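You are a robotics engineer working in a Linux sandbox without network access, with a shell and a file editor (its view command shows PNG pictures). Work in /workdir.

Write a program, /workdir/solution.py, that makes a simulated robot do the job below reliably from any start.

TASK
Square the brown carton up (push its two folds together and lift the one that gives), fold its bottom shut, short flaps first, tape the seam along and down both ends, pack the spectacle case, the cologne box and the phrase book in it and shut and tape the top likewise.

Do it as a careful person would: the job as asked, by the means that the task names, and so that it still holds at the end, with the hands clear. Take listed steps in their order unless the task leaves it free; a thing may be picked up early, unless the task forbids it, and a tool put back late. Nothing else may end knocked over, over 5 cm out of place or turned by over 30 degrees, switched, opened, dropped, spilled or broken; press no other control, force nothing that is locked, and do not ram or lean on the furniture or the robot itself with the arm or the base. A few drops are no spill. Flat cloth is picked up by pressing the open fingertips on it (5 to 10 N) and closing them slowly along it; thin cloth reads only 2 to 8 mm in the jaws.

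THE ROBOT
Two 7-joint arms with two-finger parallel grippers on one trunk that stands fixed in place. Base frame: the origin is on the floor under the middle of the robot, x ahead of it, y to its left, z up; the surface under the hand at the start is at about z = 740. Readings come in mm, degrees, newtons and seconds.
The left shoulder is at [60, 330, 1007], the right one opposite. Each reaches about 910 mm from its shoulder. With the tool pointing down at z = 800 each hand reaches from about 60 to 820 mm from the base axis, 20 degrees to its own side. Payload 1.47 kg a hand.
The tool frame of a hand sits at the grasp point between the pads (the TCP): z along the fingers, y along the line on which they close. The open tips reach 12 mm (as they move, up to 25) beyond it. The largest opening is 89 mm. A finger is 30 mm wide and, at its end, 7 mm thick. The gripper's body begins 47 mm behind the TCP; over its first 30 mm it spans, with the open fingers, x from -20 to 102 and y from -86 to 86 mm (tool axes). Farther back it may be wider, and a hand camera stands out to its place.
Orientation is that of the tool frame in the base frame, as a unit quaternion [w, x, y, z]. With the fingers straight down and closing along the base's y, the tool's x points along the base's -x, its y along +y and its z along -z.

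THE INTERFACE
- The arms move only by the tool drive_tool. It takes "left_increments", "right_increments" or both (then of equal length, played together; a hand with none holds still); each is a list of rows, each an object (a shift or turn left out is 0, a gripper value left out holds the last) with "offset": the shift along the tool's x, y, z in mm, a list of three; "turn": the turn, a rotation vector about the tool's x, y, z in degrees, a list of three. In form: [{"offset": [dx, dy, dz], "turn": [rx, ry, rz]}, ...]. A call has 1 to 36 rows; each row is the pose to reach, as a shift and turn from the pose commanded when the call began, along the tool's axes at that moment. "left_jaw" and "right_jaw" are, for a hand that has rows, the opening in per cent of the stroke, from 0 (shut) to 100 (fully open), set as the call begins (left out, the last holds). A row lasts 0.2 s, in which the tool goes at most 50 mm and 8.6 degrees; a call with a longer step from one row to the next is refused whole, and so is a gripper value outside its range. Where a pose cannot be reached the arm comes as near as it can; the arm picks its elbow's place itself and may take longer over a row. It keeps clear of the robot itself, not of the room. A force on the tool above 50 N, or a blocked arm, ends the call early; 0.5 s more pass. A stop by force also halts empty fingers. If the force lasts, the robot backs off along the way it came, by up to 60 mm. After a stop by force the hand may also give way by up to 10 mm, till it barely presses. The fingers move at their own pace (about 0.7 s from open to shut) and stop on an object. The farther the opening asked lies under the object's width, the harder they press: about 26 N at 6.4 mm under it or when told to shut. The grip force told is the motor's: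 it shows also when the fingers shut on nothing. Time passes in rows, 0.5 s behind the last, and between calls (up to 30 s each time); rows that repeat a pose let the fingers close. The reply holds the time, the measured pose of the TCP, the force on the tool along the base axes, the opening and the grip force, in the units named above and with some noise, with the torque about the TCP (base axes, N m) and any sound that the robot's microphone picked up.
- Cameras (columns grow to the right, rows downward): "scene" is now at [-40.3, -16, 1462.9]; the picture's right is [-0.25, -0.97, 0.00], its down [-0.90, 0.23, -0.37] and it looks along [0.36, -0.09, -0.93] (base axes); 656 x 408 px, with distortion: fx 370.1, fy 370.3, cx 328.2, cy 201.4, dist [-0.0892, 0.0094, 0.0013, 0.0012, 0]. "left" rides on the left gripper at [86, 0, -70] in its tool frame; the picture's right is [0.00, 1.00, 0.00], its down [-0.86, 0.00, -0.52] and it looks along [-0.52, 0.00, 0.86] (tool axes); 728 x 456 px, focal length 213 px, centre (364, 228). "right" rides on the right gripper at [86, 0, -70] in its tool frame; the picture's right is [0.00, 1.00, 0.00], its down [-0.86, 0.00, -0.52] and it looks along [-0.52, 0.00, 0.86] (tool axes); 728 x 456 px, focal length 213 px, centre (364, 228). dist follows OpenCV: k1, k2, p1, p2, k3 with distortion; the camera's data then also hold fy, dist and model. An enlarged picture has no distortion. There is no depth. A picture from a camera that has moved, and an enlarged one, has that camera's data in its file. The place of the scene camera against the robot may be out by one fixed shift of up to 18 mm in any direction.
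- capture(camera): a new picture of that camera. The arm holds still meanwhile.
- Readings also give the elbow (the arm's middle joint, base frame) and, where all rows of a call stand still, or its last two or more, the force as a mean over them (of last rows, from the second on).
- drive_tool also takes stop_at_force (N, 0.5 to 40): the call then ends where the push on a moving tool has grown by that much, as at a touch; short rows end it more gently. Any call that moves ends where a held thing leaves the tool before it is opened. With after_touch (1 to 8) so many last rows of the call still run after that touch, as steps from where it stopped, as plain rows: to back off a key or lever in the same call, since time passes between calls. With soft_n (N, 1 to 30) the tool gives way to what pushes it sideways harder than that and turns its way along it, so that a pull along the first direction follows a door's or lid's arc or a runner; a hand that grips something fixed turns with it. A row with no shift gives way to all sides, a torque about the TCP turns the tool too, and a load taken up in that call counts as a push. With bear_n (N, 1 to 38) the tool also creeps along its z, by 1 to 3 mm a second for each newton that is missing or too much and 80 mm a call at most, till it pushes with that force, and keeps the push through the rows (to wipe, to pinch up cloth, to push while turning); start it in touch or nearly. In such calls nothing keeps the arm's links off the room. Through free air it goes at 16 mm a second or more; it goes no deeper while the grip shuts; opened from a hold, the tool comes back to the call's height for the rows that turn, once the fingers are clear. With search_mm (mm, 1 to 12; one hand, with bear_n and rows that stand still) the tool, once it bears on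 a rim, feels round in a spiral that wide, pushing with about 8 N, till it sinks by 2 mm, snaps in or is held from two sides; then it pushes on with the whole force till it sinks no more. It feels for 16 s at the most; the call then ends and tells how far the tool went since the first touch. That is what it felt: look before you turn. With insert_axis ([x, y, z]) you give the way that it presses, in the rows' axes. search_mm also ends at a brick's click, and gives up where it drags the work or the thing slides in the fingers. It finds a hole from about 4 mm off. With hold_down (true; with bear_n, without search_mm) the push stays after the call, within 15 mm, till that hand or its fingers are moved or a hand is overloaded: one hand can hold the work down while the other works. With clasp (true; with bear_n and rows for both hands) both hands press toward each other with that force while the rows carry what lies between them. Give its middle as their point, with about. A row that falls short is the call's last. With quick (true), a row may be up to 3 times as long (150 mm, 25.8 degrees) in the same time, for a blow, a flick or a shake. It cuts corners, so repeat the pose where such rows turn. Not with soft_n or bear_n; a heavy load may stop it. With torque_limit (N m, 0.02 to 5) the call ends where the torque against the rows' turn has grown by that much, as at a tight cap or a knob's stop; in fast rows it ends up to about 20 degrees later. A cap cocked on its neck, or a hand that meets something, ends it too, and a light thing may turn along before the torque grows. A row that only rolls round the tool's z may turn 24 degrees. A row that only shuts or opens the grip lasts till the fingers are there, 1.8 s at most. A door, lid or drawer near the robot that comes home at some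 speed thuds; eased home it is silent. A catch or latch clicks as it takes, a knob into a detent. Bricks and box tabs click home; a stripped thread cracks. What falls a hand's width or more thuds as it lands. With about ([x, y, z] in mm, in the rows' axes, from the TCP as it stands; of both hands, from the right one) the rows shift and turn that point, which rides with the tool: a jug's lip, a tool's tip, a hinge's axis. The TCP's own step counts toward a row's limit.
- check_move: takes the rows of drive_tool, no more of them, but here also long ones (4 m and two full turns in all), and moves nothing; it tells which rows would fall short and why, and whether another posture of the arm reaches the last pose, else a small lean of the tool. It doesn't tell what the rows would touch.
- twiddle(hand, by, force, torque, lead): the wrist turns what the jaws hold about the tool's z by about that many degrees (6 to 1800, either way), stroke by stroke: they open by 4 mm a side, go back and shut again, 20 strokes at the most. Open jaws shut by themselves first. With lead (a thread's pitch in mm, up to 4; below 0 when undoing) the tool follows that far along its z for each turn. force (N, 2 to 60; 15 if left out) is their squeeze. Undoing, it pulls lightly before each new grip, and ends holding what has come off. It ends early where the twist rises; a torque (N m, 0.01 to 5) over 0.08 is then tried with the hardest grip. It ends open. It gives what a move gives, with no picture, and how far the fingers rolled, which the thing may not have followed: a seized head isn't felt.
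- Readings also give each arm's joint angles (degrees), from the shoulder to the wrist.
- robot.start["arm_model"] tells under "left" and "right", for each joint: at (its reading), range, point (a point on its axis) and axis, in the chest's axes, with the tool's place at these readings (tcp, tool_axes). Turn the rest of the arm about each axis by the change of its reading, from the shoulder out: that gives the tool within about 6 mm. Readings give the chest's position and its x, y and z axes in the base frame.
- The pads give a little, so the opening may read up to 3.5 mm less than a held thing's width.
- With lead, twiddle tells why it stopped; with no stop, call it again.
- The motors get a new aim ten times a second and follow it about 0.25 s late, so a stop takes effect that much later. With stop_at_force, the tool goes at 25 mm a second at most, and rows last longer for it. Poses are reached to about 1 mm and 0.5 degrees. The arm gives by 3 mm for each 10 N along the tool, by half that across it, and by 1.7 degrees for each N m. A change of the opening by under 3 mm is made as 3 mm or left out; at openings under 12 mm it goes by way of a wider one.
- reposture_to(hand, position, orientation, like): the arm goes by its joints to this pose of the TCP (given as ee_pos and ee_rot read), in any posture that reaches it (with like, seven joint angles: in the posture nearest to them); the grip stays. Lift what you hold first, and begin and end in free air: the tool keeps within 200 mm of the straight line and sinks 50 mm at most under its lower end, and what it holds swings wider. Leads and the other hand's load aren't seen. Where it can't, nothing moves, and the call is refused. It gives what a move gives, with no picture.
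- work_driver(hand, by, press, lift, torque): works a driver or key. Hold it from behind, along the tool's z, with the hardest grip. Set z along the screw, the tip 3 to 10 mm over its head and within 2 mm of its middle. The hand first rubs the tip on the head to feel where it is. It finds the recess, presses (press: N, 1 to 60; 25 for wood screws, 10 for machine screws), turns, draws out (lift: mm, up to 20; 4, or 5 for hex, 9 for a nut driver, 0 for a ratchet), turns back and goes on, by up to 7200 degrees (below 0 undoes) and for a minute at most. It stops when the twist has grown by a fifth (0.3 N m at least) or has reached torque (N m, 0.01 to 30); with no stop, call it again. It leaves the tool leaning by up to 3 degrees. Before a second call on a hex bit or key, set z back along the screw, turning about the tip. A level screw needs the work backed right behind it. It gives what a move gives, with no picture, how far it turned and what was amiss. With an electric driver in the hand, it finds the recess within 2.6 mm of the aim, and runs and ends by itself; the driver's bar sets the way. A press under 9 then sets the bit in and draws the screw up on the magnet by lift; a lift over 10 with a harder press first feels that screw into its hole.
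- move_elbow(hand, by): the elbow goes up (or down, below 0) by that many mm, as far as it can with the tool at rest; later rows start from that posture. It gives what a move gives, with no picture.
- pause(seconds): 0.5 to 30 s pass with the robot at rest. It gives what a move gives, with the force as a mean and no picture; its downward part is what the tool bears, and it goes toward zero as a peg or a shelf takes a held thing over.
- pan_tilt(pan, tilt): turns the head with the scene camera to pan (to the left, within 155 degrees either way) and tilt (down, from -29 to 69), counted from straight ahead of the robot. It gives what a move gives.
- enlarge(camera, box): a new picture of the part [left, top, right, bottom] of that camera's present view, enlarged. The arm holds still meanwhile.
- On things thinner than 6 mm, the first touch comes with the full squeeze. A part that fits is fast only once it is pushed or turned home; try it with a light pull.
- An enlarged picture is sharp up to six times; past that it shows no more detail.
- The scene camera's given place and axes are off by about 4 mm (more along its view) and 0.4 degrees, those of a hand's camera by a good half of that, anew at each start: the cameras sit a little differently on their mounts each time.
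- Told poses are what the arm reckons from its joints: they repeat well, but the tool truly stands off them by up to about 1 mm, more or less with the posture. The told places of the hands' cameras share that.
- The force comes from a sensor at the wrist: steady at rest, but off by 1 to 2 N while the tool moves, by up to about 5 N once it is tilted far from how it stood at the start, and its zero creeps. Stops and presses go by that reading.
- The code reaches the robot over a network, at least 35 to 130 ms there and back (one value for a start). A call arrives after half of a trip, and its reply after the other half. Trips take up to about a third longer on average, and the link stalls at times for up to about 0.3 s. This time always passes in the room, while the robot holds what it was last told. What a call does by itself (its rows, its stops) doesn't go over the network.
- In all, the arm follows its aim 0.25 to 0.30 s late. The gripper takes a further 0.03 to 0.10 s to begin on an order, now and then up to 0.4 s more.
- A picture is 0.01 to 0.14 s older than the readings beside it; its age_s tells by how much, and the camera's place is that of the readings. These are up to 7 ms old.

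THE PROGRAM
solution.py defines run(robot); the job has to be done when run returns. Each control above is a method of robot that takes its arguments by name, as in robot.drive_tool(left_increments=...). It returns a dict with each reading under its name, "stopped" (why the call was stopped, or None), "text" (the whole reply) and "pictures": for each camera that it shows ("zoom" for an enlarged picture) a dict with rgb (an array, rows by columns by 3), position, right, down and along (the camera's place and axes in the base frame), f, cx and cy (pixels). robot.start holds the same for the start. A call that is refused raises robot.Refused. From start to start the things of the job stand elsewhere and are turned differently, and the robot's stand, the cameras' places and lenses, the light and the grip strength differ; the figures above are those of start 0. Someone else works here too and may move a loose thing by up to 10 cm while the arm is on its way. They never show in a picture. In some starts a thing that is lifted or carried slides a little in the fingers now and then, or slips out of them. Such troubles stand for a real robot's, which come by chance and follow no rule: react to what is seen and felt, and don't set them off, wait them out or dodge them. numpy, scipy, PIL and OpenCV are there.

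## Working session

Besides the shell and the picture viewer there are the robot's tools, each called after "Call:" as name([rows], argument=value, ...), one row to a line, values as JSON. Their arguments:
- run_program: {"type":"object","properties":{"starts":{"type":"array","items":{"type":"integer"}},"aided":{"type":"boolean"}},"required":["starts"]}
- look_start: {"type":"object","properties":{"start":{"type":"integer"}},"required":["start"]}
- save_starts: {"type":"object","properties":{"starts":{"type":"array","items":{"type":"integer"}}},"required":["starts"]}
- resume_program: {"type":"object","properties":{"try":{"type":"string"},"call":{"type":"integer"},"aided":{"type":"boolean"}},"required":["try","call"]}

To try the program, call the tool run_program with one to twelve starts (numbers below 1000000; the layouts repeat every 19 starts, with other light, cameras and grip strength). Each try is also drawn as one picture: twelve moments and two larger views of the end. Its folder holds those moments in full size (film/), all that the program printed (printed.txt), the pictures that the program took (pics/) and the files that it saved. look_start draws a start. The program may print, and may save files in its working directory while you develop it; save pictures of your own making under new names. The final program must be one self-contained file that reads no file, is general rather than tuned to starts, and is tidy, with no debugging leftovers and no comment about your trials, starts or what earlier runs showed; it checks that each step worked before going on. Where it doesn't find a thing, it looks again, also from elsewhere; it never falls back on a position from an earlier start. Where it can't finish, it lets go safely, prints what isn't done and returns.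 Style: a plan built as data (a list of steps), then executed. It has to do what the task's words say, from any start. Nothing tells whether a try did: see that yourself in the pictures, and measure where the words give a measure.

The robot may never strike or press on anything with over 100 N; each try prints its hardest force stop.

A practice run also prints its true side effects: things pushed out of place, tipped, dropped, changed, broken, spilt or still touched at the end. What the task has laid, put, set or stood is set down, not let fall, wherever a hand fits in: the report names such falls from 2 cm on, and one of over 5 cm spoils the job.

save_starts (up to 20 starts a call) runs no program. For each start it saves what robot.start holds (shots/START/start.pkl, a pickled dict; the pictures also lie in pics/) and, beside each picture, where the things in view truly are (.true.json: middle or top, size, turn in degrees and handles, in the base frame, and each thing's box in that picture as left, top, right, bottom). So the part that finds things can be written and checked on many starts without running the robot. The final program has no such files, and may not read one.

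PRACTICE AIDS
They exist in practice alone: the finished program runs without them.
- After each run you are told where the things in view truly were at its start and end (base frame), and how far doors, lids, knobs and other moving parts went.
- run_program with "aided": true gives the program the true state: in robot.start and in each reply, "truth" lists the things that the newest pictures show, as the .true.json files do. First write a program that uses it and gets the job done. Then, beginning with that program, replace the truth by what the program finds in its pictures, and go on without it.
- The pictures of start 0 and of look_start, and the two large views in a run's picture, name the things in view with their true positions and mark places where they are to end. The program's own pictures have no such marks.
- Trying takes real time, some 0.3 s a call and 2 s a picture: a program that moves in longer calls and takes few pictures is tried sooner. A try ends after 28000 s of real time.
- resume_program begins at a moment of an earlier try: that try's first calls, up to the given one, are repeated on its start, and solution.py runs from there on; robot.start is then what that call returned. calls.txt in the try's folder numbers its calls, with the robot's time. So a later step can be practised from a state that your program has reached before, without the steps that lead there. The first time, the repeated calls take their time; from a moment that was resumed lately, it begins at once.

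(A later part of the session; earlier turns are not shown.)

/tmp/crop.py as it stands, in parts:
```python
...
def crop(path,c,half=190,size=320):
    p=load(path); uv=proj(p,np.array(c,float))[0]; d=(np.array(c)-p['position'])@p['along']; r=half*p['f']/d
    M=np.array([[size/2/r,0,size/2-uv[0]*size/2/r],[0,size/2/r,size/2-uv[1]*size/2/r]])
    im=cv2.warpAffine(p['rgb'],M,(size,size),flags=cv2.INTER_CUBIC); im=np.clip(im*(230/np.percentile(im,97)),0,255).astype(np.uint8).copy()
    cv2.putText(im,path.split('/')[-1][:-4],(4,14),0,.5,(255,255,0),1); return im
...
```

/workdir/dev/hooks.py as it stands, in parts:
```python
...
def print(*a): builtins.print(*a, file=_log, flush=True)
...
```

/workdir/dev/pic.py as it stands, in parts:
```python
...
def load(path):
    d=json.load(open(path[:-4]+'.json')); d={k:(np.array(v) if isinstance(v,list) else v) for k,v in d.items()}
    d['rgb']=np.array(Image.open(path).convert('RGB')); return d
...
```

View /tmp/s.png

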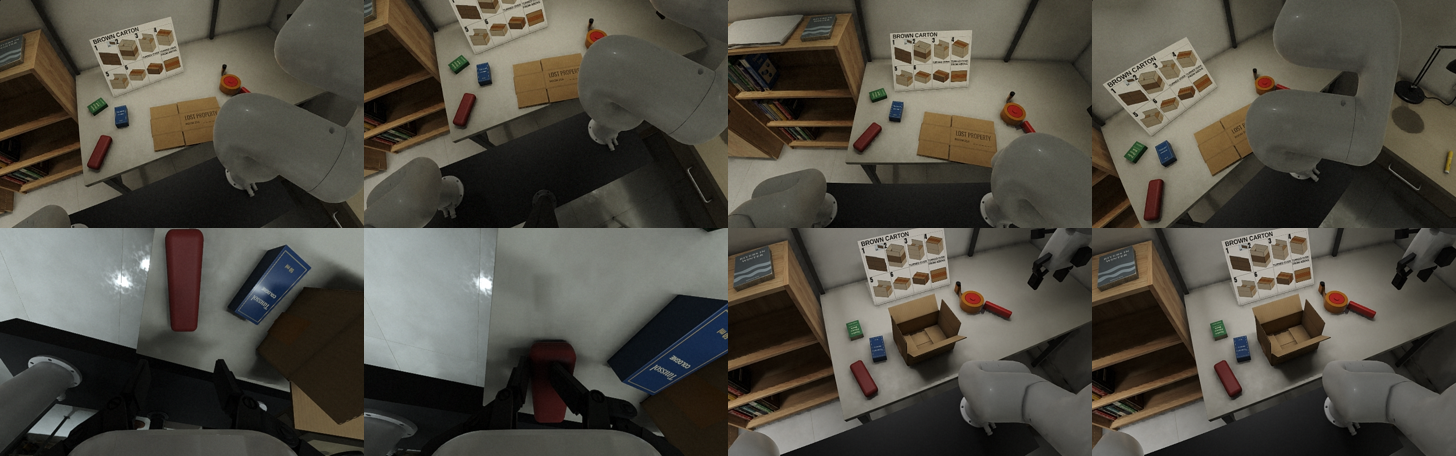

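Call:
run_program(starts=[310,311,312,313,314,315,316,317,318])

```text
start 310: the program ran to its end; ended at 1086 s after 551 calls; force stops 0; side effects: none; picture: runs/097_start310/film.png
truly, at the start (base frame, mm): brown carton middle [524.0, -201.0, 742.0], turned -89.0 degrees; spectacle case middle [407.0, 57.0, 757.0], turned 166.0 degrees; brown carton inside top [481.0, -201.0, 813.0], turned -89.0 degrees; cologne box middle [552.0, 104.0, 758.0], turned 152.0 degrees; phrase book middle [676.0, -10.0, 753.0], turned 25.0 degrees; brown carton back wall middle [525.0, -340.0, 751.0], turned to 178.0 degrees (shut 90.0, open 0.0); brown carton back top flap middle [609.0, -339.0, 751.0], turned to 0.0 degrees (shut 90.0, open 0.0); brown carton back bottom flap middle [442.0, -342.0, 751.0], turned to 0.0 degrees (shut 90.0, open 0.0); brown carton front top flap middle [607.0, -199.0, 742.0], turned to 0.0 degrees (shut 90.0, open 0.0); brown carton front bottom flap middle [440.0, -202.0, 742.0], turned to 0.0 degrees (shut 90.0, open 0.0); brown carton left wall middle [523.0, -165.0, 748.0], turned to 2.0 degrees (shut 90.0, open 0.0); brown carton left top flap middle [603.0, -164.0, 748.0], turned to 0.0 degrees (shut 90.0, open 0.0); red tape gun middle [537.0, -629.0, 769.0], turned 36.0 degrees; brown carton left bottom flap middle [443.0, -167.0, 748.0], turned to 0.0 degrees (shut 90.0, open 0.0); carton leaflet middle [850.0, -344.0, 873.0], turned -83.0 degrees; grey paperback book middle [830.0, 320.0, 1055.0], turned -84.0 degrees
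truly, at the end (base frame, mm): brown carton middle [480.0, -209.0, 790.0], turned -87.0 degrees; brown carton right top flap middle [410.0, -287.0, 834.0], turned to 90.0 degrees (shut 90.0, open 0.0); brown carton right wall middle [413.0, -322.0, 790.0], turned to 87.3 degrees (shut 90.0, open 0.0)
truly, parts that move: brown carton back wall turns from 90 (shut) to 0 (open) degrees: 178 at the start, 52.6 to 178 on the way, 92.7 at the end; brown carton back top flap turns from 90 (shut) to 0 (open) degrees: 0 at the start, -86.5 to 90.3 on the way, 90.3 at the end; brown carton back bottom flap turns from 90 (shut) to 0 (open) degrees: 0 at the start, 0 to 90.5 on the way, 90.1 at the end; brown carton front top flap turns from 90 (shut) to 0 (open) degrees: 0 at the start, -86.4 to 90.3 on the way, 90.3 at the end; brown carton front bottom flap turns from 90 (shut) to 0 (open) degrees: 0 at the start, 0 to 90.5 on the way, 90 at the end; brown carton left wall turns from 90 (shut) to 0 (open) degrees: 2 at the start, 2 to 127.4 on the way, 87.3 at the end; brown carton left top flap turns from 90 (shut) to 0 (open) degrees: 0 at the start, 0 to 102.6 on the way, 90 at the end; brown carton left bottom flap turns from 90 (shut) to 0 (open) degrees: 0 at the start, 0 to 162.7 on the way, 89.8 at the end

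start 311: the program ran to its end; ended at 1265 s after 654 calls; force stops 0; side effects: none; picture: runs/097_start311/film.png
truly, at the start (base frame, mm): brown carton middle [408.0, -192.0, 742.0], turned -62.0 degrees; spectacle case middle [301.0, 98.0, 757.0], turned -162.0 degrees; brown carton inside top [371.0, -212.0, 813.0], turned -62.0 degrees; cologne box middle [316.0, -11.0, 758.0], turned -103.0 degrees; phrase book middle [562.0, 38.0, 753.0], turned 49.0 degrees; brown carton back wall middle [474.0, -315.0, 751.0], turned to 178.0 degrees (shut 90.0, open 0.0); brown carton back bottom flap middle [400.0, -355.0, 751.0], turned to 0.0 degrees (shut 90.0, open 0.0); brown carton back top flap middle [548.0, -276.0, 751.0], turned to 0.0 degrees (shut 90.0, open 0.0); brown carton front bottom flap middle [334.0, -231.0, 742.0], turned to 0.0 degrees (shut 90.0, open 0.0); brown carton left wall middle [392.0, -161.0, 748.0], turned to 2.0 degrees (shut 90.0, open 0.0); brown carton left top flap middle [462.0, -123.0, 748.0], turned to 0.0 degrees (shut 90.0, open 0.0); brown carton left bottom flap middle [321.0, -198.0, 748.0], turned to 0.0 degrees (shut 90.0, open 0.0); brown carton front top flap middle [482.0, -152.0, 742.0], turned to 0.0 degrees (shut 90.0, open 0.0); carton leaflet middle [749.0, -188.0, 873.0], turned -88.0 degrees; grey paperback book middle [730.0, 320.0, 1055.0], turned -84.0 degrees; front half of the grey paperback book middle [730.0, 320.0, 1064.0], turned to -0.0 degrees (shut 0.0, open 180.0)
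truly, at the end (base frame, mm): brown carton middle [460.0, -216.0, 790.0], turned -87.0 degrees; brown carton right top flap middle [391.0, -294.0, 834.0], turned to 90.0 degrees (shut 90.0, open 0.0); brown carton right wall middle [394.0, -329.0, 790.0], turned to 87.3 degrees (shut 90.0, open 0.0); brown carton back top flap middle [353.0, -227.0, 838.0], turned to 90.3 degrees (shut 90.0, open 0.0)
truly, parts that move: brown carton back wall turns from 90 (shut) to 0 (open) degrees: 178 at the start, 52.8 to 178 on the way, 92.7 at the end; brown carton back bottom flap turns from 90 (shut) to 0 (open) degrees: 0 at the start, 0 to 90.5 on the way, 90 at the end; brown carton back top flap turns from 90 (shut) to 0 (open) degrees: 0 at the start, -86.5 to 90.3 on the way, 90.3 at the end; brown carton front bottom flap turns from 90 (shut) to 0 (open) degrees: 0 at the start, 0 to 90.5 on the way, 90 at the end; brown carton left wall turns from 90 (shut) to 0 (open) degrees: 2 at the start, 2 to 127.2 on the way, 87.3 at the end; brown carton left top flap turns from 90 (shut) to 0 (open) degrees: 0 at the start, 0 to 102.7 on the way, 90 at the end; brown carton left bottom flap turns from 90 (shut) to 0 (open) degrees: 0 at the start, 0 to 162.7 on the way, 89.7 at the end; brown carton front top flap turns from 90 (shut) to 0 (open) degrees: 0 at the start, -87.3 to 90.3 on the way, 90.3 at the end
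Could not pack the cologne box: the cologne box slipped out of the fingers.
Could not tape the top: the tape gun slipped out of the fingers.
Could not tape the top: the overturned tape gun slipped out of the fingers.

start 312: the program ran to its end; ended at 1093 s after 544 calls; force stops 0; side effects: none; picture: runs/097_start312/film.png
truly, at the start (base frame, mm): brown carton middle [383.0, -134.0, 742.0], turned -81.0 degrees; spectacle case middle [286.0, 146.0, 757.0], turned -161.0 degrees; brown carton inside top [341.0, -140.0, 813.0], turned -81.0 degrees; cologne box middle [453.0, 92.0, 758.0], turned -124.0 degrees; phrase book middle [572.0, 122.0, 753.0], turned -6.0 degrees; brown carton back wall middle [404.0, -272.0, 751.0], turned to 178.0 degrees (shut 90.0, open 0.0); brown carton back top flap middle [487.0, -259.0, 751.0], turned to 0.0 degrees (shut 90.0, open 0.0); brown carton back bottom flap middle [321.0, -285.0, 751.0], turned to 0.0 degrees (shut 90.0, open 0.0); brown carton left wall middle [377.0, -99.0, 748.0], turned to 2.0 degrees (shut 90.0, open 0.0); brown carton front top flap middle [465.0, -121.0, 742.0], turned to 0.0 degrees (shut 90.0, open 0.0); brown carton front bottom flap middle [300.0, -146.0, 742.0], turned to 0.0 degrees (shut 90.0, open 0.0); brown carton left top flap middle [456.0, -87.0, 748.0], turned to 0.0 degrees (shut 90.0, open 0.0); brown carton left bottom flap middle [298.0, -111.0, 748.0], turned to 0.0 degrees (shut 90.0, open 0.0); grey paperback book middle [730.0, 370.0, 1055.0], turned -84.0 degrees; front half of the grey paperback book middle [730.0, 370.0, 1064.0], turned to -0.0 degrees (shut 0.0, open 180.0); cover of the grey paperback book middle [730.0, 370.0,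 1069.0], turned to -0.0 degrees (shut 0.0, open 180.0)
truly, at the end (base frame, mm): brown carton middle [451.0, -210.0, 790.0], turned -89.0 degrees; red tape gun middle [391.0, -499.0, 769.0], turned 18.0 degrees; brown carton right top flap middle [378.0, -285.0, 834.0], turned to 90.0 degrees (shut 90.0, open 0.0); brown carton right wall middle [380.0, -321.0, 790.0], turned to 87.3 degrees (shut 90.0, open 0.0); brown carton back top flap middle [343.0, -218.0, 838.0], turned to 90.3 degrees (shut 90.0, open 0.0)
truly, parts that move: brown carton back wall turns from 90 (shut) to 0 (open) degrees: 178 at the start, 52.7 to 178 on the way, 92.7 at the end; brown carton back top flap turns from 90 (shut) to 0 (open) degrees: 0 at the start, -85.9 to 90.3 on the way, 90.3 at the end; brown carton back bottom flap turns from 90 (shut) to 0 (open) degrees: 0 at the start, 0 to 90.4 on the way, 90.1 at the end; brown carton left wall turns from 90 (shut) to 0 (open) degrees: 2 at the start, 2 to 127.3 on the way, 87.3 at the end; brown carton front top flap turns from 90 (shut) to 0 (open) degrees: 0 at the start, -87 to 90.3 on the way, 90.3 at the end; brown carton front bottom flap turns from 90 (shut) to 0 (open) degrees: 0 at the start, 0 to 90.5 on the way, 90.1 at the end; brown carton left top flap turns from 90 (shut) to 0 (open) degrees: 0 at the start, 0 to 102.6 on the way, 90 at the end; brown carton left bottom flap turns from 90 (shut) to 0 (open) degrees: 0 at the start, 0 to 163.7 on the way, 89.8 at the end

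start 313: the program ran to its end; ended at 1181 s after 623 calls; force stops 0; side effects: none; picture: runs/097_start313/film.png
truly, at the start (base frame, mm): brown carton middle [408.0, -158.0, 742.0], turned -74.0 degrees; spectacle case middle [601.0, 173.0, 757.0], turned -174.0 degrees; brown carton inside top [368.0, -170.0, 813.0], turned -74.0 degrees; cologne box middle [392.0, 52.0, 758.0], turned -174.0 degrees; phrase book middle [548.0, 58.0, 753.0], turned -12.0 degrees; brown carton left top flap middle [475.0, -102.0, 748.0], turned to 0.0 degrees (shut 90.0, open 0.0); brown carton back wall middle [448.0, -293.0, 751.0], turned to 178.0 degrees (shut 90.0, open 0.0); brown carton back top flap middle [528.0, -269.0, 751.0], turned to 0.0 degrees (shut 90.0, open 0.0); brown carton left wall middle [398.0, -125.0, 748.0], turned to 2.0 degrees (shut 90.0, open 0.0); brown carton back bottom flap middle [367.0, -316.0, 751.0], turned to 0.0 degrees (shut 90.0, open 0.0); brown carton front top flap middle [488.0, -135.0, 742.0], turned to 0.0 degrees (shut 90.0, open 0.0); red tape gun middle [541.0, -501.0, 769.0], turned 9.0 degrees; brown carton left bottom flap middle [321.0, -147.0, 748.0], turned to 0.0 degrees (shut 90.0, open 0.0); brown carton front bottom flap middle [328.0, -182.0, 742.0], turned to 0.0 degrees (shut 90.0, open 0.0)
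truly, at the end (base frame, mm): brown carton middle [467.0, -207.0, 790.0], turned -88.0 degrees; brown carton right top flap middle [396.0, -283.0, 834.0], turned to 90.0 degrees (shut 90.0, open 0.0); brown carton right wall middle [398.0, -319.0, 790.0], turned to 87.3 degrees (shut 90.0, open 0.0)
truly, parts that move: brown carton left top flap turns from 90 (shut) to 0 (open) degrees: 0 at the start, 0 to 102.7 on the way, 90 at the end; brown carton back wall turns from 90 (shut) to 0 (open) degrees: 178 at the start, 53.1 to 178 on the way, 92.7 at the end; brown carton back top flap turns from 90 (shut) to 0 (open) degrees: 0 at the start, -84.5 to 90.3 on the way, 90.3 at the end; brown carton left wall turns from 90 (shut) to 0 (open) degrees: 2 at the start, 2 to 126.9 on the way, 87.3 at the end; brown carton back bottom flap turns from 90 (shut) to 0 (open) degrees: 0 at the start, 0 to 90.5 on the way, 90.1 at the end; brown carton front top flap turns from 90 (shut) to 0 (open) degrees: 0 at the start, -86.4 to 90.3 on the way, 90.3 at the end; brown carton left bottom flap turns from 90 (shut) to 0 (open) degrees: 0 at the start, 0 to 162.4 on the way, 89.8 at the end; brown carton front bottom flap turns from 90 (shut) to 0 (open) degrees: 0 at the start, 0 to 90.5 on the way, 90.1 at the end
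Could not tape the bottom: the tape gun slipped out of the fingers.
Could not tape the top: the tape gun slipped out of the fingers.

start 314: the program ran to its end; ended at 1033 s after 526 calls; force stops 0; side effects: none; picture: runs/097_start314/film.png
truly, at the start (base frame, mm): brown carton middle [456.0, -91.0, 742.0], turned -77.0 degrees; spectacle case middle [367.0, 142.0, 757.0], turned 104.0 degrees; brown carton inside top [415.0, -100.0, 813.0], turned -77.0 degrees; cologne box middle [497.0, 94.0, 758.0], turned 105.0 degrees; phrase book middle [633.0, 129.0, 753.0], turned 164.0 degrees; brown carton back bottom flap middle [405.0, -246.0, 751.0], turned to 0.0 degrees (shut 90.0, open 0.0); brown carton back wall middle [487.0, -228.0, 751.0], turned to 178.0 degrees (shut 90.0, open 0.0); brown carton front bottom flap middle [374.0, -110.0, 742.0], turned to 0.0 degrees (shut 90.0, open 0.0); brown carton left bottom flap middle [371.0, -74.0, 748.0], turned to 0.0 degrees (shut 90.0, open 0.0); brown carton left wall middle [449.0, -57.0, 748.0], turned to 2.0 degrees (shut 90.0, open 0.0); brown carton back top flap middle [569.0, -210.0, 751.0], turned to 0.0 degrees (shut 90.0, open 0.0); brown carton front top flap middle [538.0, -73.0, 742.0], turned to 0.0 degrees (shut 90.0, open 0.0); brown carton left top flap middle [527.0, -40.0, 748.0], turned to 0.0 degrees (shut 90.0, open 0.0); front half of the grey paperback book middle [780.0, 420.0, 1064.0], turned to -0.0 degrees (shut 0.0, open 180.0); grey paperback book middle [780.0, 420.0, 1055.0], turned -84.0 degrees; cover of the grey paperback book middle [780.0, 420.0, 1069.0], turned to -0.0 degrees (shut 0.0, open 180.0)
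truly, at the end (base frame, mm): brown carton middle [458.0, -207.0, 790.0], turned -87.0 degrees; brown carton right top flap middle [388.0, -285.0, 834.0], turned to 90.0 degrees (shut 90.0, open 0.0); brown carton right wall middle [391.0, -321.0, 790.0], turned to 87.3 degrees (shut 90.0, open 0.0)
truly, parts that move: brown carton back bottom flap turns from 90 (shut) to 0 (open) degrees: 0 at the start, 0 to 90.5 on the way, 90.1 at the end; brown carton back wall turns from 90 (shut) to 0 (open) degrees: 178 at the start, 53.1 to 178 on the way, 92.7 at the end; brown carton front bottom flap turns from 90 (shut) to 0 (open) degrees: 0 at the start, 0 to 90.5 on the way, 90 at the end; brown carton left bottom flap turns from 90 (shut) to 0 (open) degrees: 0 at the start, 0 to 162.5 on the way, 89.7 at the end; brown carton left wall turns from 90 (shut) to 0 (open) degrees: 2 at the start, 2 to 126.9 on the way, 87.3 at the end; brown carton back top flap turns from 90 (shut) to 0 (open) degrees: 0 at the start, -85.1 to 90.3 on the way, 90.3 at the end; brown carton front top flap turns from 90 (shut) to 0 (open) degrees: 0 at the start, -86.3 to 90.3 on the way, 90.3 at the end; brown carton left top flap turns from 90 (shut) to 0 (open) degrees: 0 at the start, 0 to 102.7 on the way, 90 at the end

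start 315: the program ran to its end; ended at 1295 s after 687 calls; force stops 0; side effects: none; picture: runs/097_start315/film.png
truly, at the start (base frame, mm): spectacle case middle [409.0, 49.0, 757.0], turned 21.0 degrees; brown carton inside top [535.0, -175.0, 813.0], turned -104.0 degrees; cologne box middle [612.0, 78.0, 758.0], turned 24.0 degrees; phrase book middle [738.0, 97.0, 753.0], turned -7.0 degrees; brown carton back bottom flap middle [462.0, -301.0, 751.0], turned to 0.0 degrees (shut 90.0, open 0.0); brown carton right bottom flap middle [457.0, -337.0, 744.0], turned to -0.0 degrees (shut 90.0, open 0.0); brown carton front bottom flap middle [495.0, -165.0, 742.0], turned to 0.0 degrees (shut 90.0, open 0.0); brown carton back wall middle [543.0, -321.0, 751.0], turned to 178.0 degrees (shut 90.0, open 0.0); brown carton left bottom flap middle [507.0, -132.0, 748.0], turned to 0.0 degrees (shut 90.0, open 0.0); brown carton left wall middle [584.0, -151.0, 748.0], turned to 2.0 degrees (shut 90.0, open 0.0); brown carton back top flap middle [625.0, -341.0, 751.0], turned to 0.0 degrees (shut 90.0, open 0.0); brown carton front top flap middle [658.0, -205.0, 742.0], turned to 0.0 degrees (shut 90.0, open 0.0); brown carton left top flap middle [662.0, -170.0, 748.0], turned to 0.0 degrees (shut 90.0, open 0.0)
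truly, at the end (base frame, mm): brown carton middle [468.0, -208.0, 790.0], turned -87.0 degrees; brown carton right top flap middle [398.0, -285.0, 834.0], turned to 90.0 degrees (shut 90.0, open 0.0); brown carton right wall middle [401.0, -321.0, 790.0], turned to 87.3 degrees (shut 90.0, open 0.0)
truly, parts that move: brown carton back bottom flap turns from 90 (shut) to 0 (open) degrees: 0 at the start, -0.6 to 90.6 on the way, 90.1 at the end; brown carton right bottom flap turns from 90 (shut) to 0 (open) degrees: -0 at the start, -0 to 165.6 on the way, 89.7 at the end; brown carton front bottom flap turns from 90 (shut) to 0 (open) degrees: 0 at the start, -1.5 to 90.4 on the way, 90.1 at the end; brown carton back wall turns from 90 (shut) to 0 (open) degrees: 178 at the start, 53.6 to 178 on the way, 92.7 at the end; brown carton left bottom flap turns from 90 (shut) to 0 (open) degrees: 0 at the start, 0 to 161 on the way, 89.8 at the end; brown carton left wall turns from 90 (shut) to 0 (open) degrees: 2 at the start, 2 to 126.4 on the way, 87.3 at the end; brown carton back top flap turns from 90 (shut) to 0 (open) degrees: 0 at the start, -87.3 to 90.3 on the way, 90.3 at the end; brown carton front top flap turns from 90 (shut) to 0 (open) degrees: 0 at the start, -86.3 to 90.3 on the way, 90.3 at the end
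Could not pack the spectacle case: the spectacle case is not well in the fingers.
Could not pack the cologne box: the cologne box slipped out of the fingers.
Could not tape the top: the tape gun slipped out of the fingers.

start 316: the program ran to its end; ended at 1073 s after 560 calls; force stops 0; side effects: none; picture: runs/097_start316/film.png
truly, at the start (base frame, mm): brown carton middle [496.0, -109.0, 742.0], turned -110.0 degrees; spectacle case middle [352.0, 152.0, 757.0], turned 177.0 degrees; brown carton inside top [456.0, -95.0, 813.0], turned -110.0 degrees; cologne box middle [543.0, 79.0, 758.0], turned -119.0 degrees; phrase book middle [685.0, 155.0, 753.0], turned 83.0 degrees; brown carton back bottom flap middle [369.0, -212.0, 751.0], turned to 0.0 degrees (shut 90.0, open 0.0); brown carton back wall middle [447.0, -241.0, 751.0], turned to 178.0 degrees (shut 90.0, open 0.0); brown carton back top flap middle [526.0, -270.0, 751.0], turned to 0.0 degrees (shut 90.0, open 0.0); brown carton front bottom flap middle [417.0, -80.0, 742.0], turned to 0.0 degrees (shut 90.0, open 0.0); brown carton left bottom flap middle [433.0, -49.0, 748.0], turned to 0.0 degrees (shut 90.0, open 0.0); brown carton left wall middle [508.0, -76.0, 748.0], turned to 2.0 degrees (shut 90.0, open 0.0); brown carton front top flap middle [574.0, -138.0, 742.0], turned to 0.0 degrees (shut 90.0, open 0.0); brown carton left top flap middle [583.0, -104.0, 748.0], turned to 0.0 degrees (shut 90.0, open 0.0); red tape gun middle [534.0, -479.0, 769.0], turned 34.0 degrees
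truly, at the end (base frame, mm): brown carton middle [459.0, -207.0, 790.0], turned -86.0 degrees; brown carton right top flap middle [391.0, -286.0, 834.0], turned to 90.0 degrees (shut 90.0, open 0.0); brown carton right wall middle [395.0, -322.0, 790.0], turned to 87.3 degrees (shut 90.0, open 0.0); brown carton back top flap middle [352.0, -221.0, 838.0], turned to 90.3 degrees (shut 90.0, open 0.0)
truly, parts that move: brown carton back bottom flap turns from 90 (shut) to 0 (open) degrees: 0 at the start, 0 to 90.4 on the way, 90.1 at the end; brown carton back wall turns from 90 (shut) to 0 (open) degrees: 178 at the start, 53.2 to 178 on the way, 92.7 at the end; brown carton back top flap turns from 90 (shut) to 0 (open) degrees: 0 at the start, -84.5 to 90.3 on the way, 90.3 at the end; brown carton front bottom flap turns from 90 (shut) to 0 (open) degrees: 0 at the start, 0 to 90.6 on the way, 90 at the end; brown carton left bottom flap turns from 90 (shut) to 0 (open) degrees: 0 at the start, 0 to 165.8 on the way, 89.8 at the end; brown carton left wall turns from 90 (shut) to 0 (open) degrees: 2 at the start, 2 to 126.8 on the way, 87.3 at the end; brown carton front top flap turns from 90 (shut) to 0 (open) degrees: 0 at the start, -87.5 to 90.3 on the way, 90.3 at the end; brown carton left top flap turns from 90 (shut) to 0 (open) degrees: 0 at the start, 0 to 102.7 on the way, 90 at the end

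start 317: the program ran to its end; ended at 1074 s after 544 calls; force stops 0; side effects: none; picture: runs/097_start317/film.png
truly, at the start (base frame, mm): brown carton middle [514.0, -129.0, 742.0], turned -87.0 degrees; spectacle case middle [381.0, 82.0, 757.0], turned -142.0 degrees; brown carton inside top [472.0, -132.0, 813.0], turned -87.0 degrees; cologne box middle [624.0, 48.0, 758.0], turned 109.0 degrees; phrase book middle [637.0, 174.0, 753.0], turned -96.0 degrees; brown carton back bottom flap middle [439.0, -274.0, 751.0], turned to 0.0 degrees (shut 90.0, open 0.0); brown carton front bottom flap middle [430.0, -134.0, 742.0], turned to 0.0 degrees (shut 90.0, open 0.0); brown carton left bottom flap middle [432.0, -99.0, 748.0], turned to 0.0 degrees (shut 90.0, open 0.0); brown carton back wall middle [522.0, -269.0, 751.0], turned to 178.0 degrees (shut 90.0, open 0.0); brown carton left wall middle [512.0, -94.0, 748.0], turned to 2.0 degrees (shut 90.0, open 0.0); brown carton back top flap middle [606.0, -264.0, 751.0], turned to 0.0 degrees (shut 90.0, open 0.0); brown carton front top flap middle [598.0, -124.0, 742.0], turned to 0.0 degrees (shut 90.0, open 0.0); brown carton left top flap middle [592.0, -89.0, 748.0], turned to 0.0 degrees (shut 90.0, open 0.0); red tape gun middle [488.0, -467.0, 769.0], turned -6.0 degrees; carton leaflet middle [767.0, -259.0, 873.0], turned -89.0 degrees; grey paperback book middle [780.0, 420.0, 1055.0], turned -84.0 degrees
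truly, at the end (base frame, mm): brown carton middle [455.0, -210.0, 790.0], turned -87.0 degrees; brown carton right top flap middle [386.0, -285.0, 834.0], turned to 90.0 degrees (shut 90.0, open 0.0); brown carton right wall middle [388.0, -321.0, 790.0], turned to 89.0 degrees (shut 90.0, open 0.0)
truly, parts that move: brown carton back bottom flap turns from 90 (shut) to 0 (open) degrees: 0 at the start, -1.4 to 90.7 on the way, 90.2 at the end; brown carton front bottom flap turns from 90 (shut) to 0 (open) degrees: 0 at the start, -1.5 to 90.8 on the way, 90.2 at the end; brown carton left bottom flap turns from 90 (shut) to 0 (open) degrees: 0 at the start, 0 to 162.4 on the way, 89.8 at the end; brown carton back wall turns from 90 (shut) to 0 (open) degrees: 178 at the start, 53 to 178 on the way, 91 at the end; brown carton left wall turns from 90 (shut) to 0 (open) degrees: 2 at the start, 2 to 127 on the way, 89 at the end; brown carton back top flap turns from 90 (shut) to 0 (open) degrees: 0 at the start, -86 to 90.3 on the way, 90.3 at the end; brown carton front top flap turns from 90 (shut) to 0 (open) degrees: 0 at the start, -87.2 to 90.3 on the way, 90.3 at the end; brown carton left top flap turns from 90 (shut) to 0 (open) degrees: 0 at the start, 0 to 102.6 on the way, 90 at the end

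start 318: the program ran to its end; ended at 1028 s after 536 calls; force stops 0; side effects: none; picture: runs/097_start318/film.png
truly, at the start (base frame, mm): spectacle case middle [321.0, 55.0, 757.0], turned 101.0 degrees; brown carton inside top [466.0, -217.0, 813.0], turned -99.0 degrees; cologne box middle [466.0, 6.0, 758.0], turned -130.0 degrees; phrase book middle [619.0, 68.0, 753.0], turned 26.0 degrees; brown carton back bottom flap middle [403.0, -348.0, 751.0], turned to 0.0 degrees (shut 90.0, open 0.0); brown carton back wall middle [486.0, -361.0, 751.0], turned to 178.0 degrees (shut 90.0, open 0.0); brown carton back top flap middle [568.0, -375.0, 751.0], turned to 0.0 degrees (shut 90.0, open 0.0); red tape gun middle [474.0, -551.0, 769.0], turned 2.0 degrees; brown carton front bottom flap middle [425.0, -210.0, 742.0], turned to 0.0 degrees (shut 90.0, open 0.0); brown carton left bottom flap middle [434.0, -176.0, 748.0], turned to 0.0 degrees (shut 90.0, open 0.0); brown carton left wall middle [513.0, -189.0, 748.0], turned to 2.0 degrees (shut 90.0, open 0.0); brown carton front top flap middle [590.0, -236.0, 742.0], turned to 0.0 degrees (shut 90.0, open 0.0); brown carton left top flap middle [592.0, -201.0, 748.0], turned to 0.0 degrees (shut 90.0, open 0.0)
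truly, at the end (base frame, mm): brown carton middle [465.0, -218.0, 790.0], turned -87.0 degrees; brown carton right top flap middle [396.0, -296.0, 834.0], turned to 90.0 degrees (shut 90.0, open 0.0); brown carton right wall middle [399.0, -332.0, 790.0], turned to 87.3 degrees (shut 90.0, open 0.0); brown carton back top flap middle [358.0, -230.0, 838.0], turned to 90.3 degrees (shut 90.0, open 0.0)
truly, parts that move: brown carton back bottom flap turns from 90 (shut) to 0 (open) degrees: 0 at the start, 0 to 90.5 on the way, 90.1 at the end; brown carton back wall turns from 90 (shut) to 0 (open) degrees: 178 at the start, 53.1 to 178 on the way, 92.7 at the end; brown carton back top flap turns from 90 (shut) to 0 (open) degrees: 0 at the start, -86.1 to 90.3 on the way, 90.3 at the end; brown carton front bottom flap turns from 90 (shut) to 0 (open) degrees: 0 at the start, 0 to 90.5 on the way, 90.1 at the end; brown carton left bottom flap turns from 90 (shut) to 0 (open) degrees: 0 at the start, 0 to 163.2 on the way, 89.8 at the end; brown carton left wall turns from 90 (shut) to 0 (open) degrees: 2 at the start, 2 to 126.9 on the way, 87.3 at the end; brown carton front top flap turns from 90 (shut) to 0 (open) degrees: 0 at the start, -85.6 to 90.3 on the way, 90.3 at the end; brown carton left top flap turns from 90 (shut) to 0 (open) degrees: 0 at the start, 0 to 102.7 on the way, 90 at the end
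```

```bash
cd /workdir; python3 dev/ends.py runs/097_start31[0-4] && cp /tmp/s.png /tmp/s1.png && python3 dev/ends.py runs/097_start31[5-8]; grep -l "Not done" runs/09[67]_start*/printed.txt; cmp solution.py runs/097_start318/solution.py && cmp solution.py runs/096_start300/solution.py && echo same
```

```text
same
```

View /tmp/s1.png

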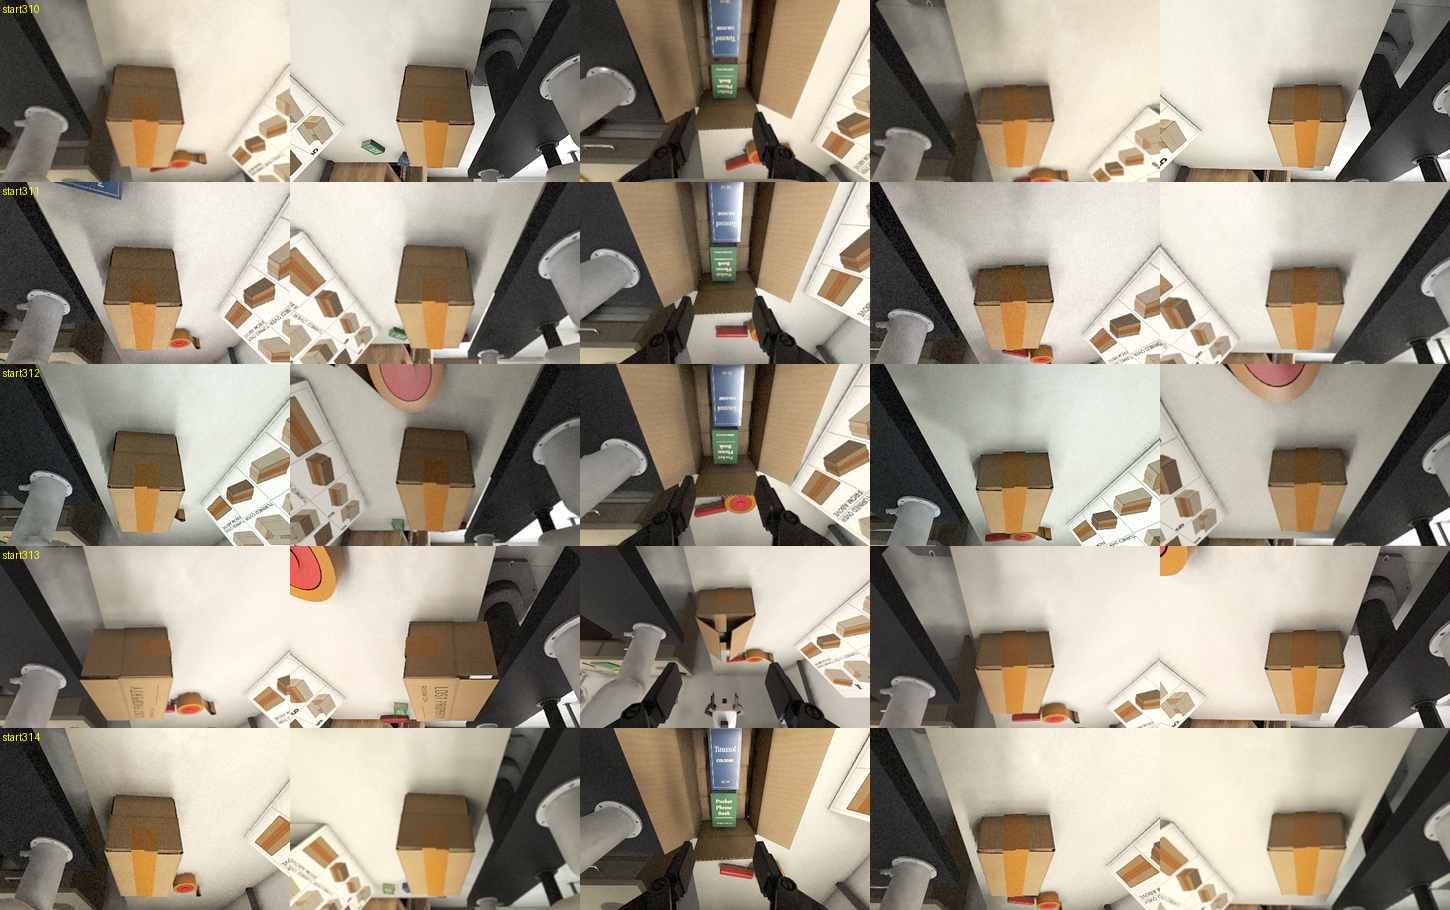

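View /tmp/s.png

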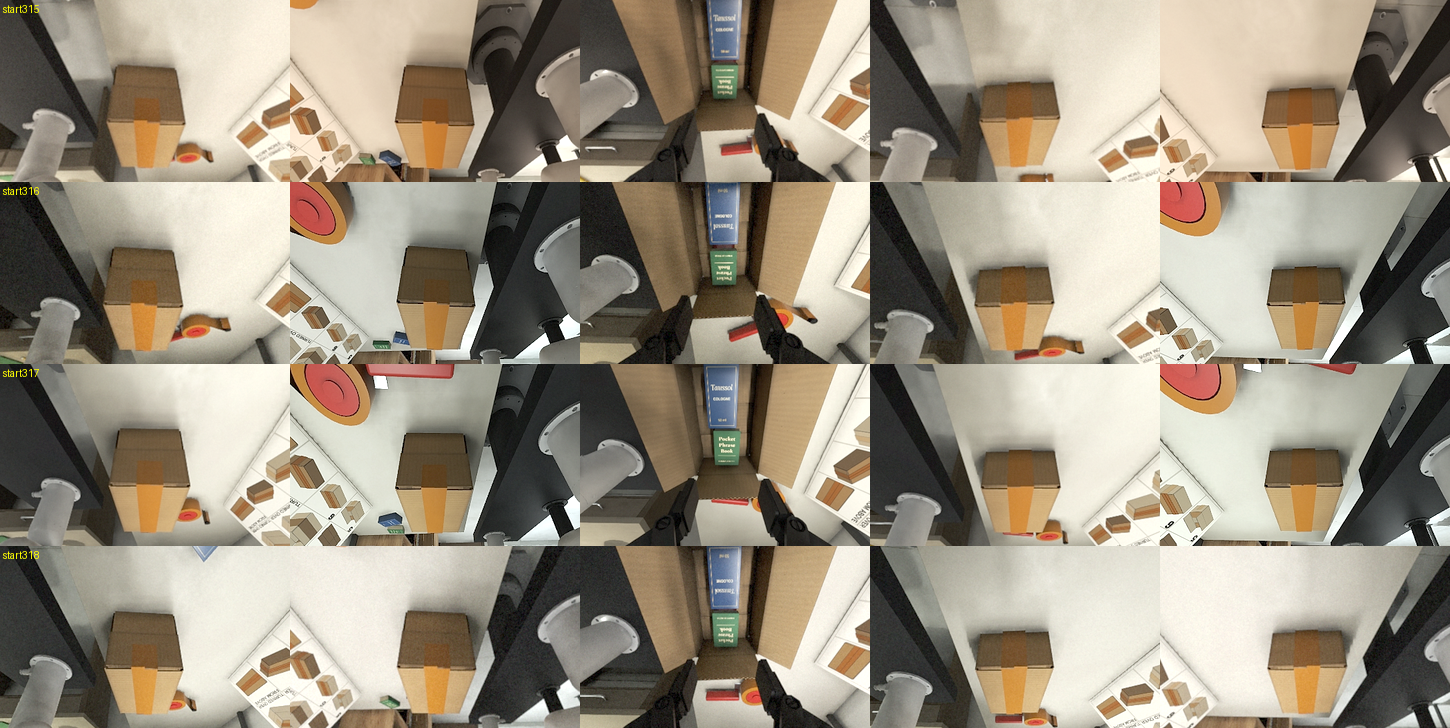

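```bash
cd /workdir && python3 - <<'E'
import glob,json,numpy as np
from PIL import Image, ImageDraw
W,H=290,182; out=Image.new('RGB',(5*W,5*H))
def put(p,k,box,label):
    a=np.array(Image.open(p).convert('RGB').crop(box).resize((W,H),Image.LANCZOS)).astype(float); a=255*(a/np.percentile(a,99)).clip(0,1)**0.7
    out.paste(Image.fromarray(a.astype(np.uint8)),(k%5*W,k//5*H)); ImageDraw.Draw(out).text((k%5*W+3,k//5*H+3),label,fill=(255,255,0))
d='runs/097_start313'
pics=[p for p in sorted(glob.glob(d+'/pics/*.png')) if '/000_' not in p]
cam=[p[:-4].split('_')[-1] for p in pics]; J=[json.load(open(p[:-3]+'json')) for p in pics]
pairs=[i for i in range(len(pics)-1) if cam[i:i+2]==['left','right'] and J[i]['along'][1]<-0.8 and J[i+1]['along'][1]>0.8]
packs=[i for i in range(len(pics)-2) if cam[i:i+3]==['scene','left','right'] and i+1 not in pairs]
b=[i for i in pairs if i<packs[-1]][-4]
put(pics[b],0,(154,0,574,264),'313 bottom');put(pics[b+1],1,(154,0,574,264),'313 bottom')
for k,i in enumerate(packs[-3:]): put(pics[min((i+1,i+2),key=lambda i:abs(J[i]['position'][1]+210))],2+k,(84,40,644,390),'313 packed')
for k,d in enumerate(sorted(glob.glob('runs/09[67]_start*'))):
    p=sorted(glob.glob(d+'/film/*.png'))[-1]; w,h=Image.open(p).size; put(p,5+k,(int(w*.1),0,int(w*.9),int(h*.8)),d[-3:]+' end')
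out.save('/tmp/s.png')
E
```

```text
(no output)
```

View /tmp/s.png

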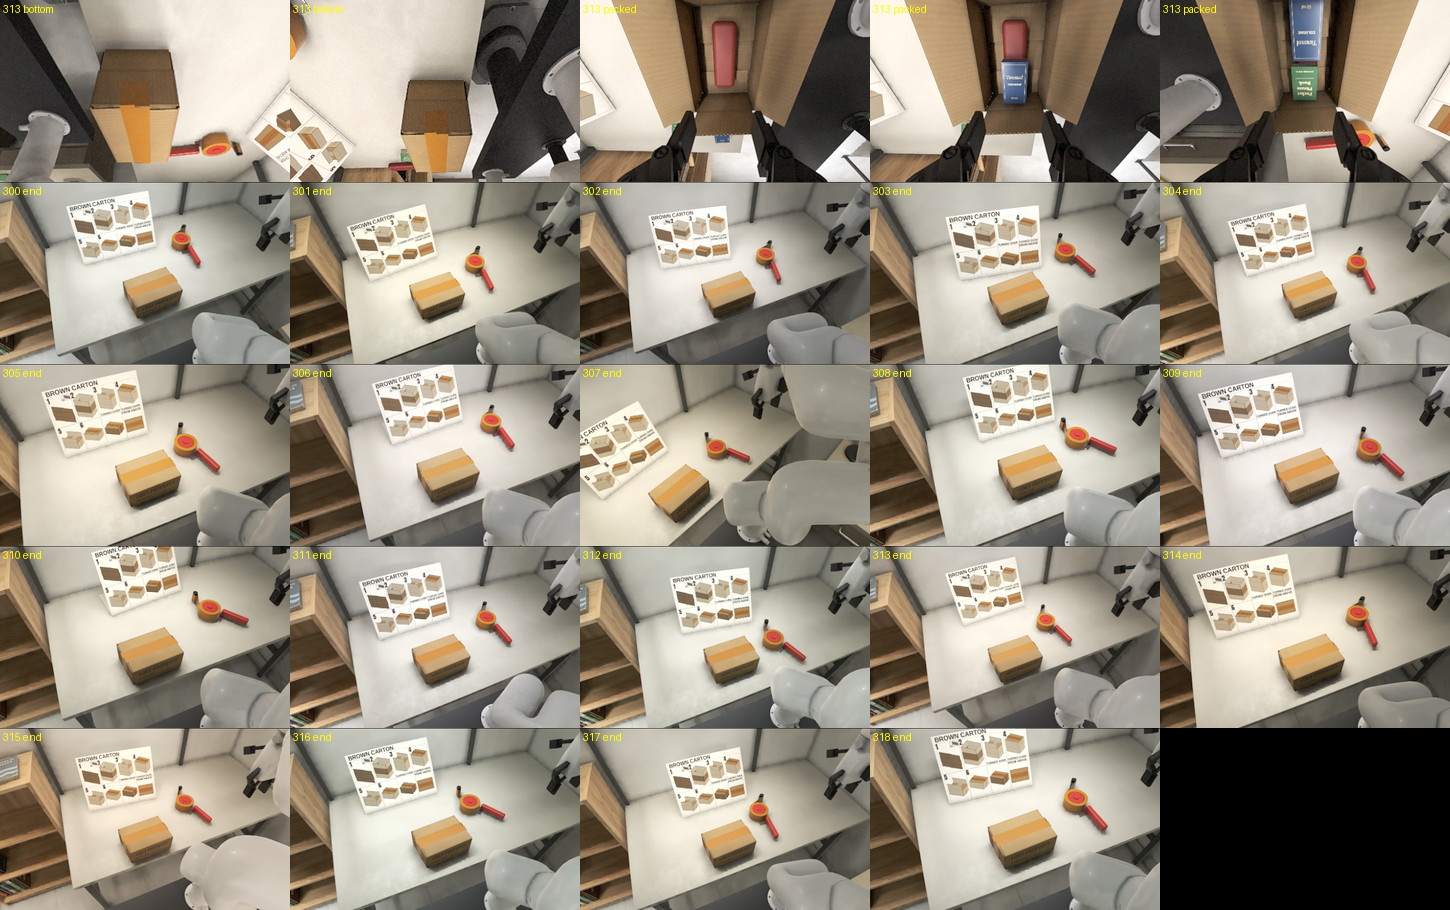

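```bash
cd /workdir && grep -n -i "start\b\|starts\|trial\|debug\|layout\|TODO\|print(" solution.py | cut -c1-150; python3 - <<'E'
import ast,re
src=open('/workdir/solution.py').read(); t=ast.parse(src)
names=set()
for n in ast.walk(t):
    if isinstance(n,(ast.FunctionDef,ast.ClassDef)): names.add(n.name)
    elif isinstance(n,ast.Name) and isinstance(n.ctx,ast.Store): names.add(n.id)
    elif isinstance(n,ast.alias): names.add(n.asname or n.name)
print('used once:',[n for n in names if len(re.findall(r'\b'+re.escape(n)+r'\b',src))<2])
E
```

```text
62:def running_turns(start, orientations):
63:    """Rotation vectors from a start to one orientation after another; they run on past half a turn."""
66:        short = turn_between(start, R)
211:    def __init__(self, start, hand):
212:        model, chest = start['arm_model'][hand], np.array(start['chest axes'])
215:        self.points = start['chest position'] + np.array(model['point']) @ chest
217:        self.tool = Pose(start['chest position'] + np.array(model['tcp']) @ chest,
311:        self.robot, self.reply = robot, robot.start
312:        self.arms = {hand: Arm(robot.start, hand) for hand in SIDE}
827:    starts = sorted(seeds(expected + block((0, -60, 60), (0, -60, 60), [0])), key=overlay.cost)[:3]
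831:        starts += seeds(p for p in view.on_level(patches[largest], expected[2]) if np.linalg.norm(p - expected) < reach)
832:    states = [state for state in (overlay.settle(start, 16) for start in starts)
1783:            print(f'Could not {step.title}: {trouble}.')
1793:            print('Not done: ' + '; '.join(left.title for left in plan[number:]) + '.')
used once: ['__matmul__']
```

```bash
cd /workdir && python3 - <<'E'
import glob,json,numpy as np
from PIL import Image, ImageDraw
d='runs/097_start313'
pics=[p for p in sorted(glob.glob(d+'/pics/*.png')) if '/000_' not in p]
T=[float(l.split()[1]) for l in open(d+'/calls.txt') if l.strip().endswith('capture')]
cam=[p[:-4].split('_')[-1] for p in pics]; J=[json.load(open(p[:-3]+'json')) for p in pics]
print(' '.join(f"{i}:{round(t)}{c[0]}" for i,(t,c) in enumerate(zip(T,cam)) if 270<t<620))
pairs=[i for i in range(len(pics)-1) if cam[i:i+2]==['left','right'] and J[i]['along'][1]<-0.8 and J[i+1]['along'][1]>0.8]
print([(i,round(T[i]),J[i]['position'][:2],J[i+1]['position'][:2]) for i in pairs if 270<T[i]<620])
packs=[i for i in range(len(pics)-2) if cam[i:i+3]==['scene','left','right'] and i+1 not in pairs]
P=[i for i in pairs if i<packs[-1]]; b=P[-4]
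out=Image.new('RGB',(4*360,420))
for k,i in enumerate((b,b+1,P[-3],P[-3]+1)):
    a=np.array(Image.open(pics[i]).convert('RGB').crop((264,50,464,283)).resize((360,420),Image.LANCZOS)).astype(float); a=255*(a/np.percentile(a,99)).clip(0,1)**0.7
    out.paste(Image.fromarray(a.astype(np.uint8)),(k*360,0))
out.save('/tmp/s.png')
E
```

```text
18:273l 19:273r 20:288r 21:289r 22:299r 23:311s 24:313s 25:324l 26:324r 27:339r 28:340r 29:350r 30:371l 31:371r 32:391r 33:464r 34:502l 35:502r 36:516r 37:526r 38:534r 39:537r 40:560l 41:561r 42:599l 43:600r 44:616l 45:616r
[(18, 273, [381.6, 65.4], [399.4, -567.7]), (25, 324, [410.5, 56.4], [379.0, -575.8]), (34, 502, [415.5, 61.2], [377.7, -570.6]), (42, 599, [390.0, 66.1], [389.6, -567.0])]
```

View /tmp/s.png

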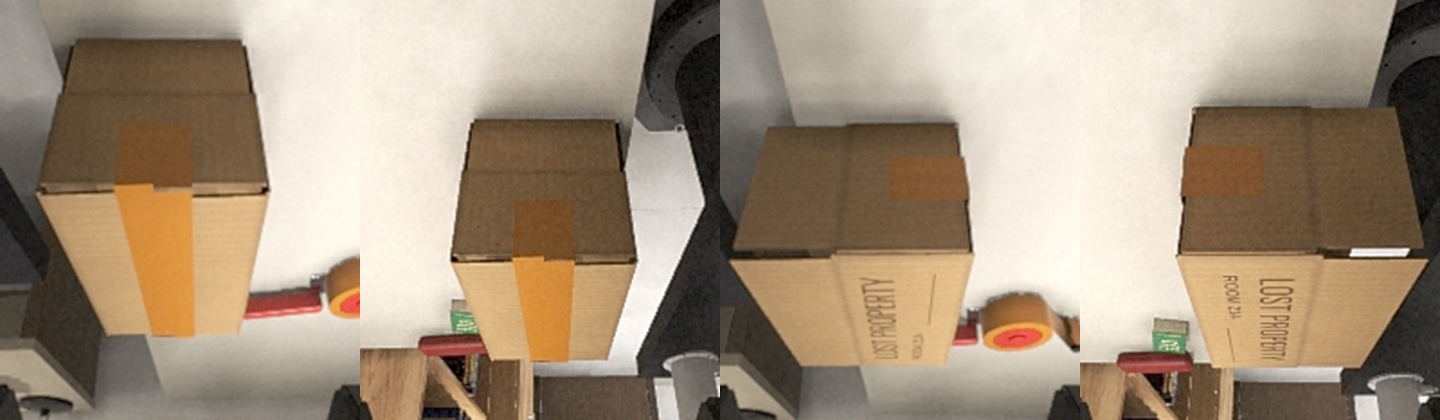

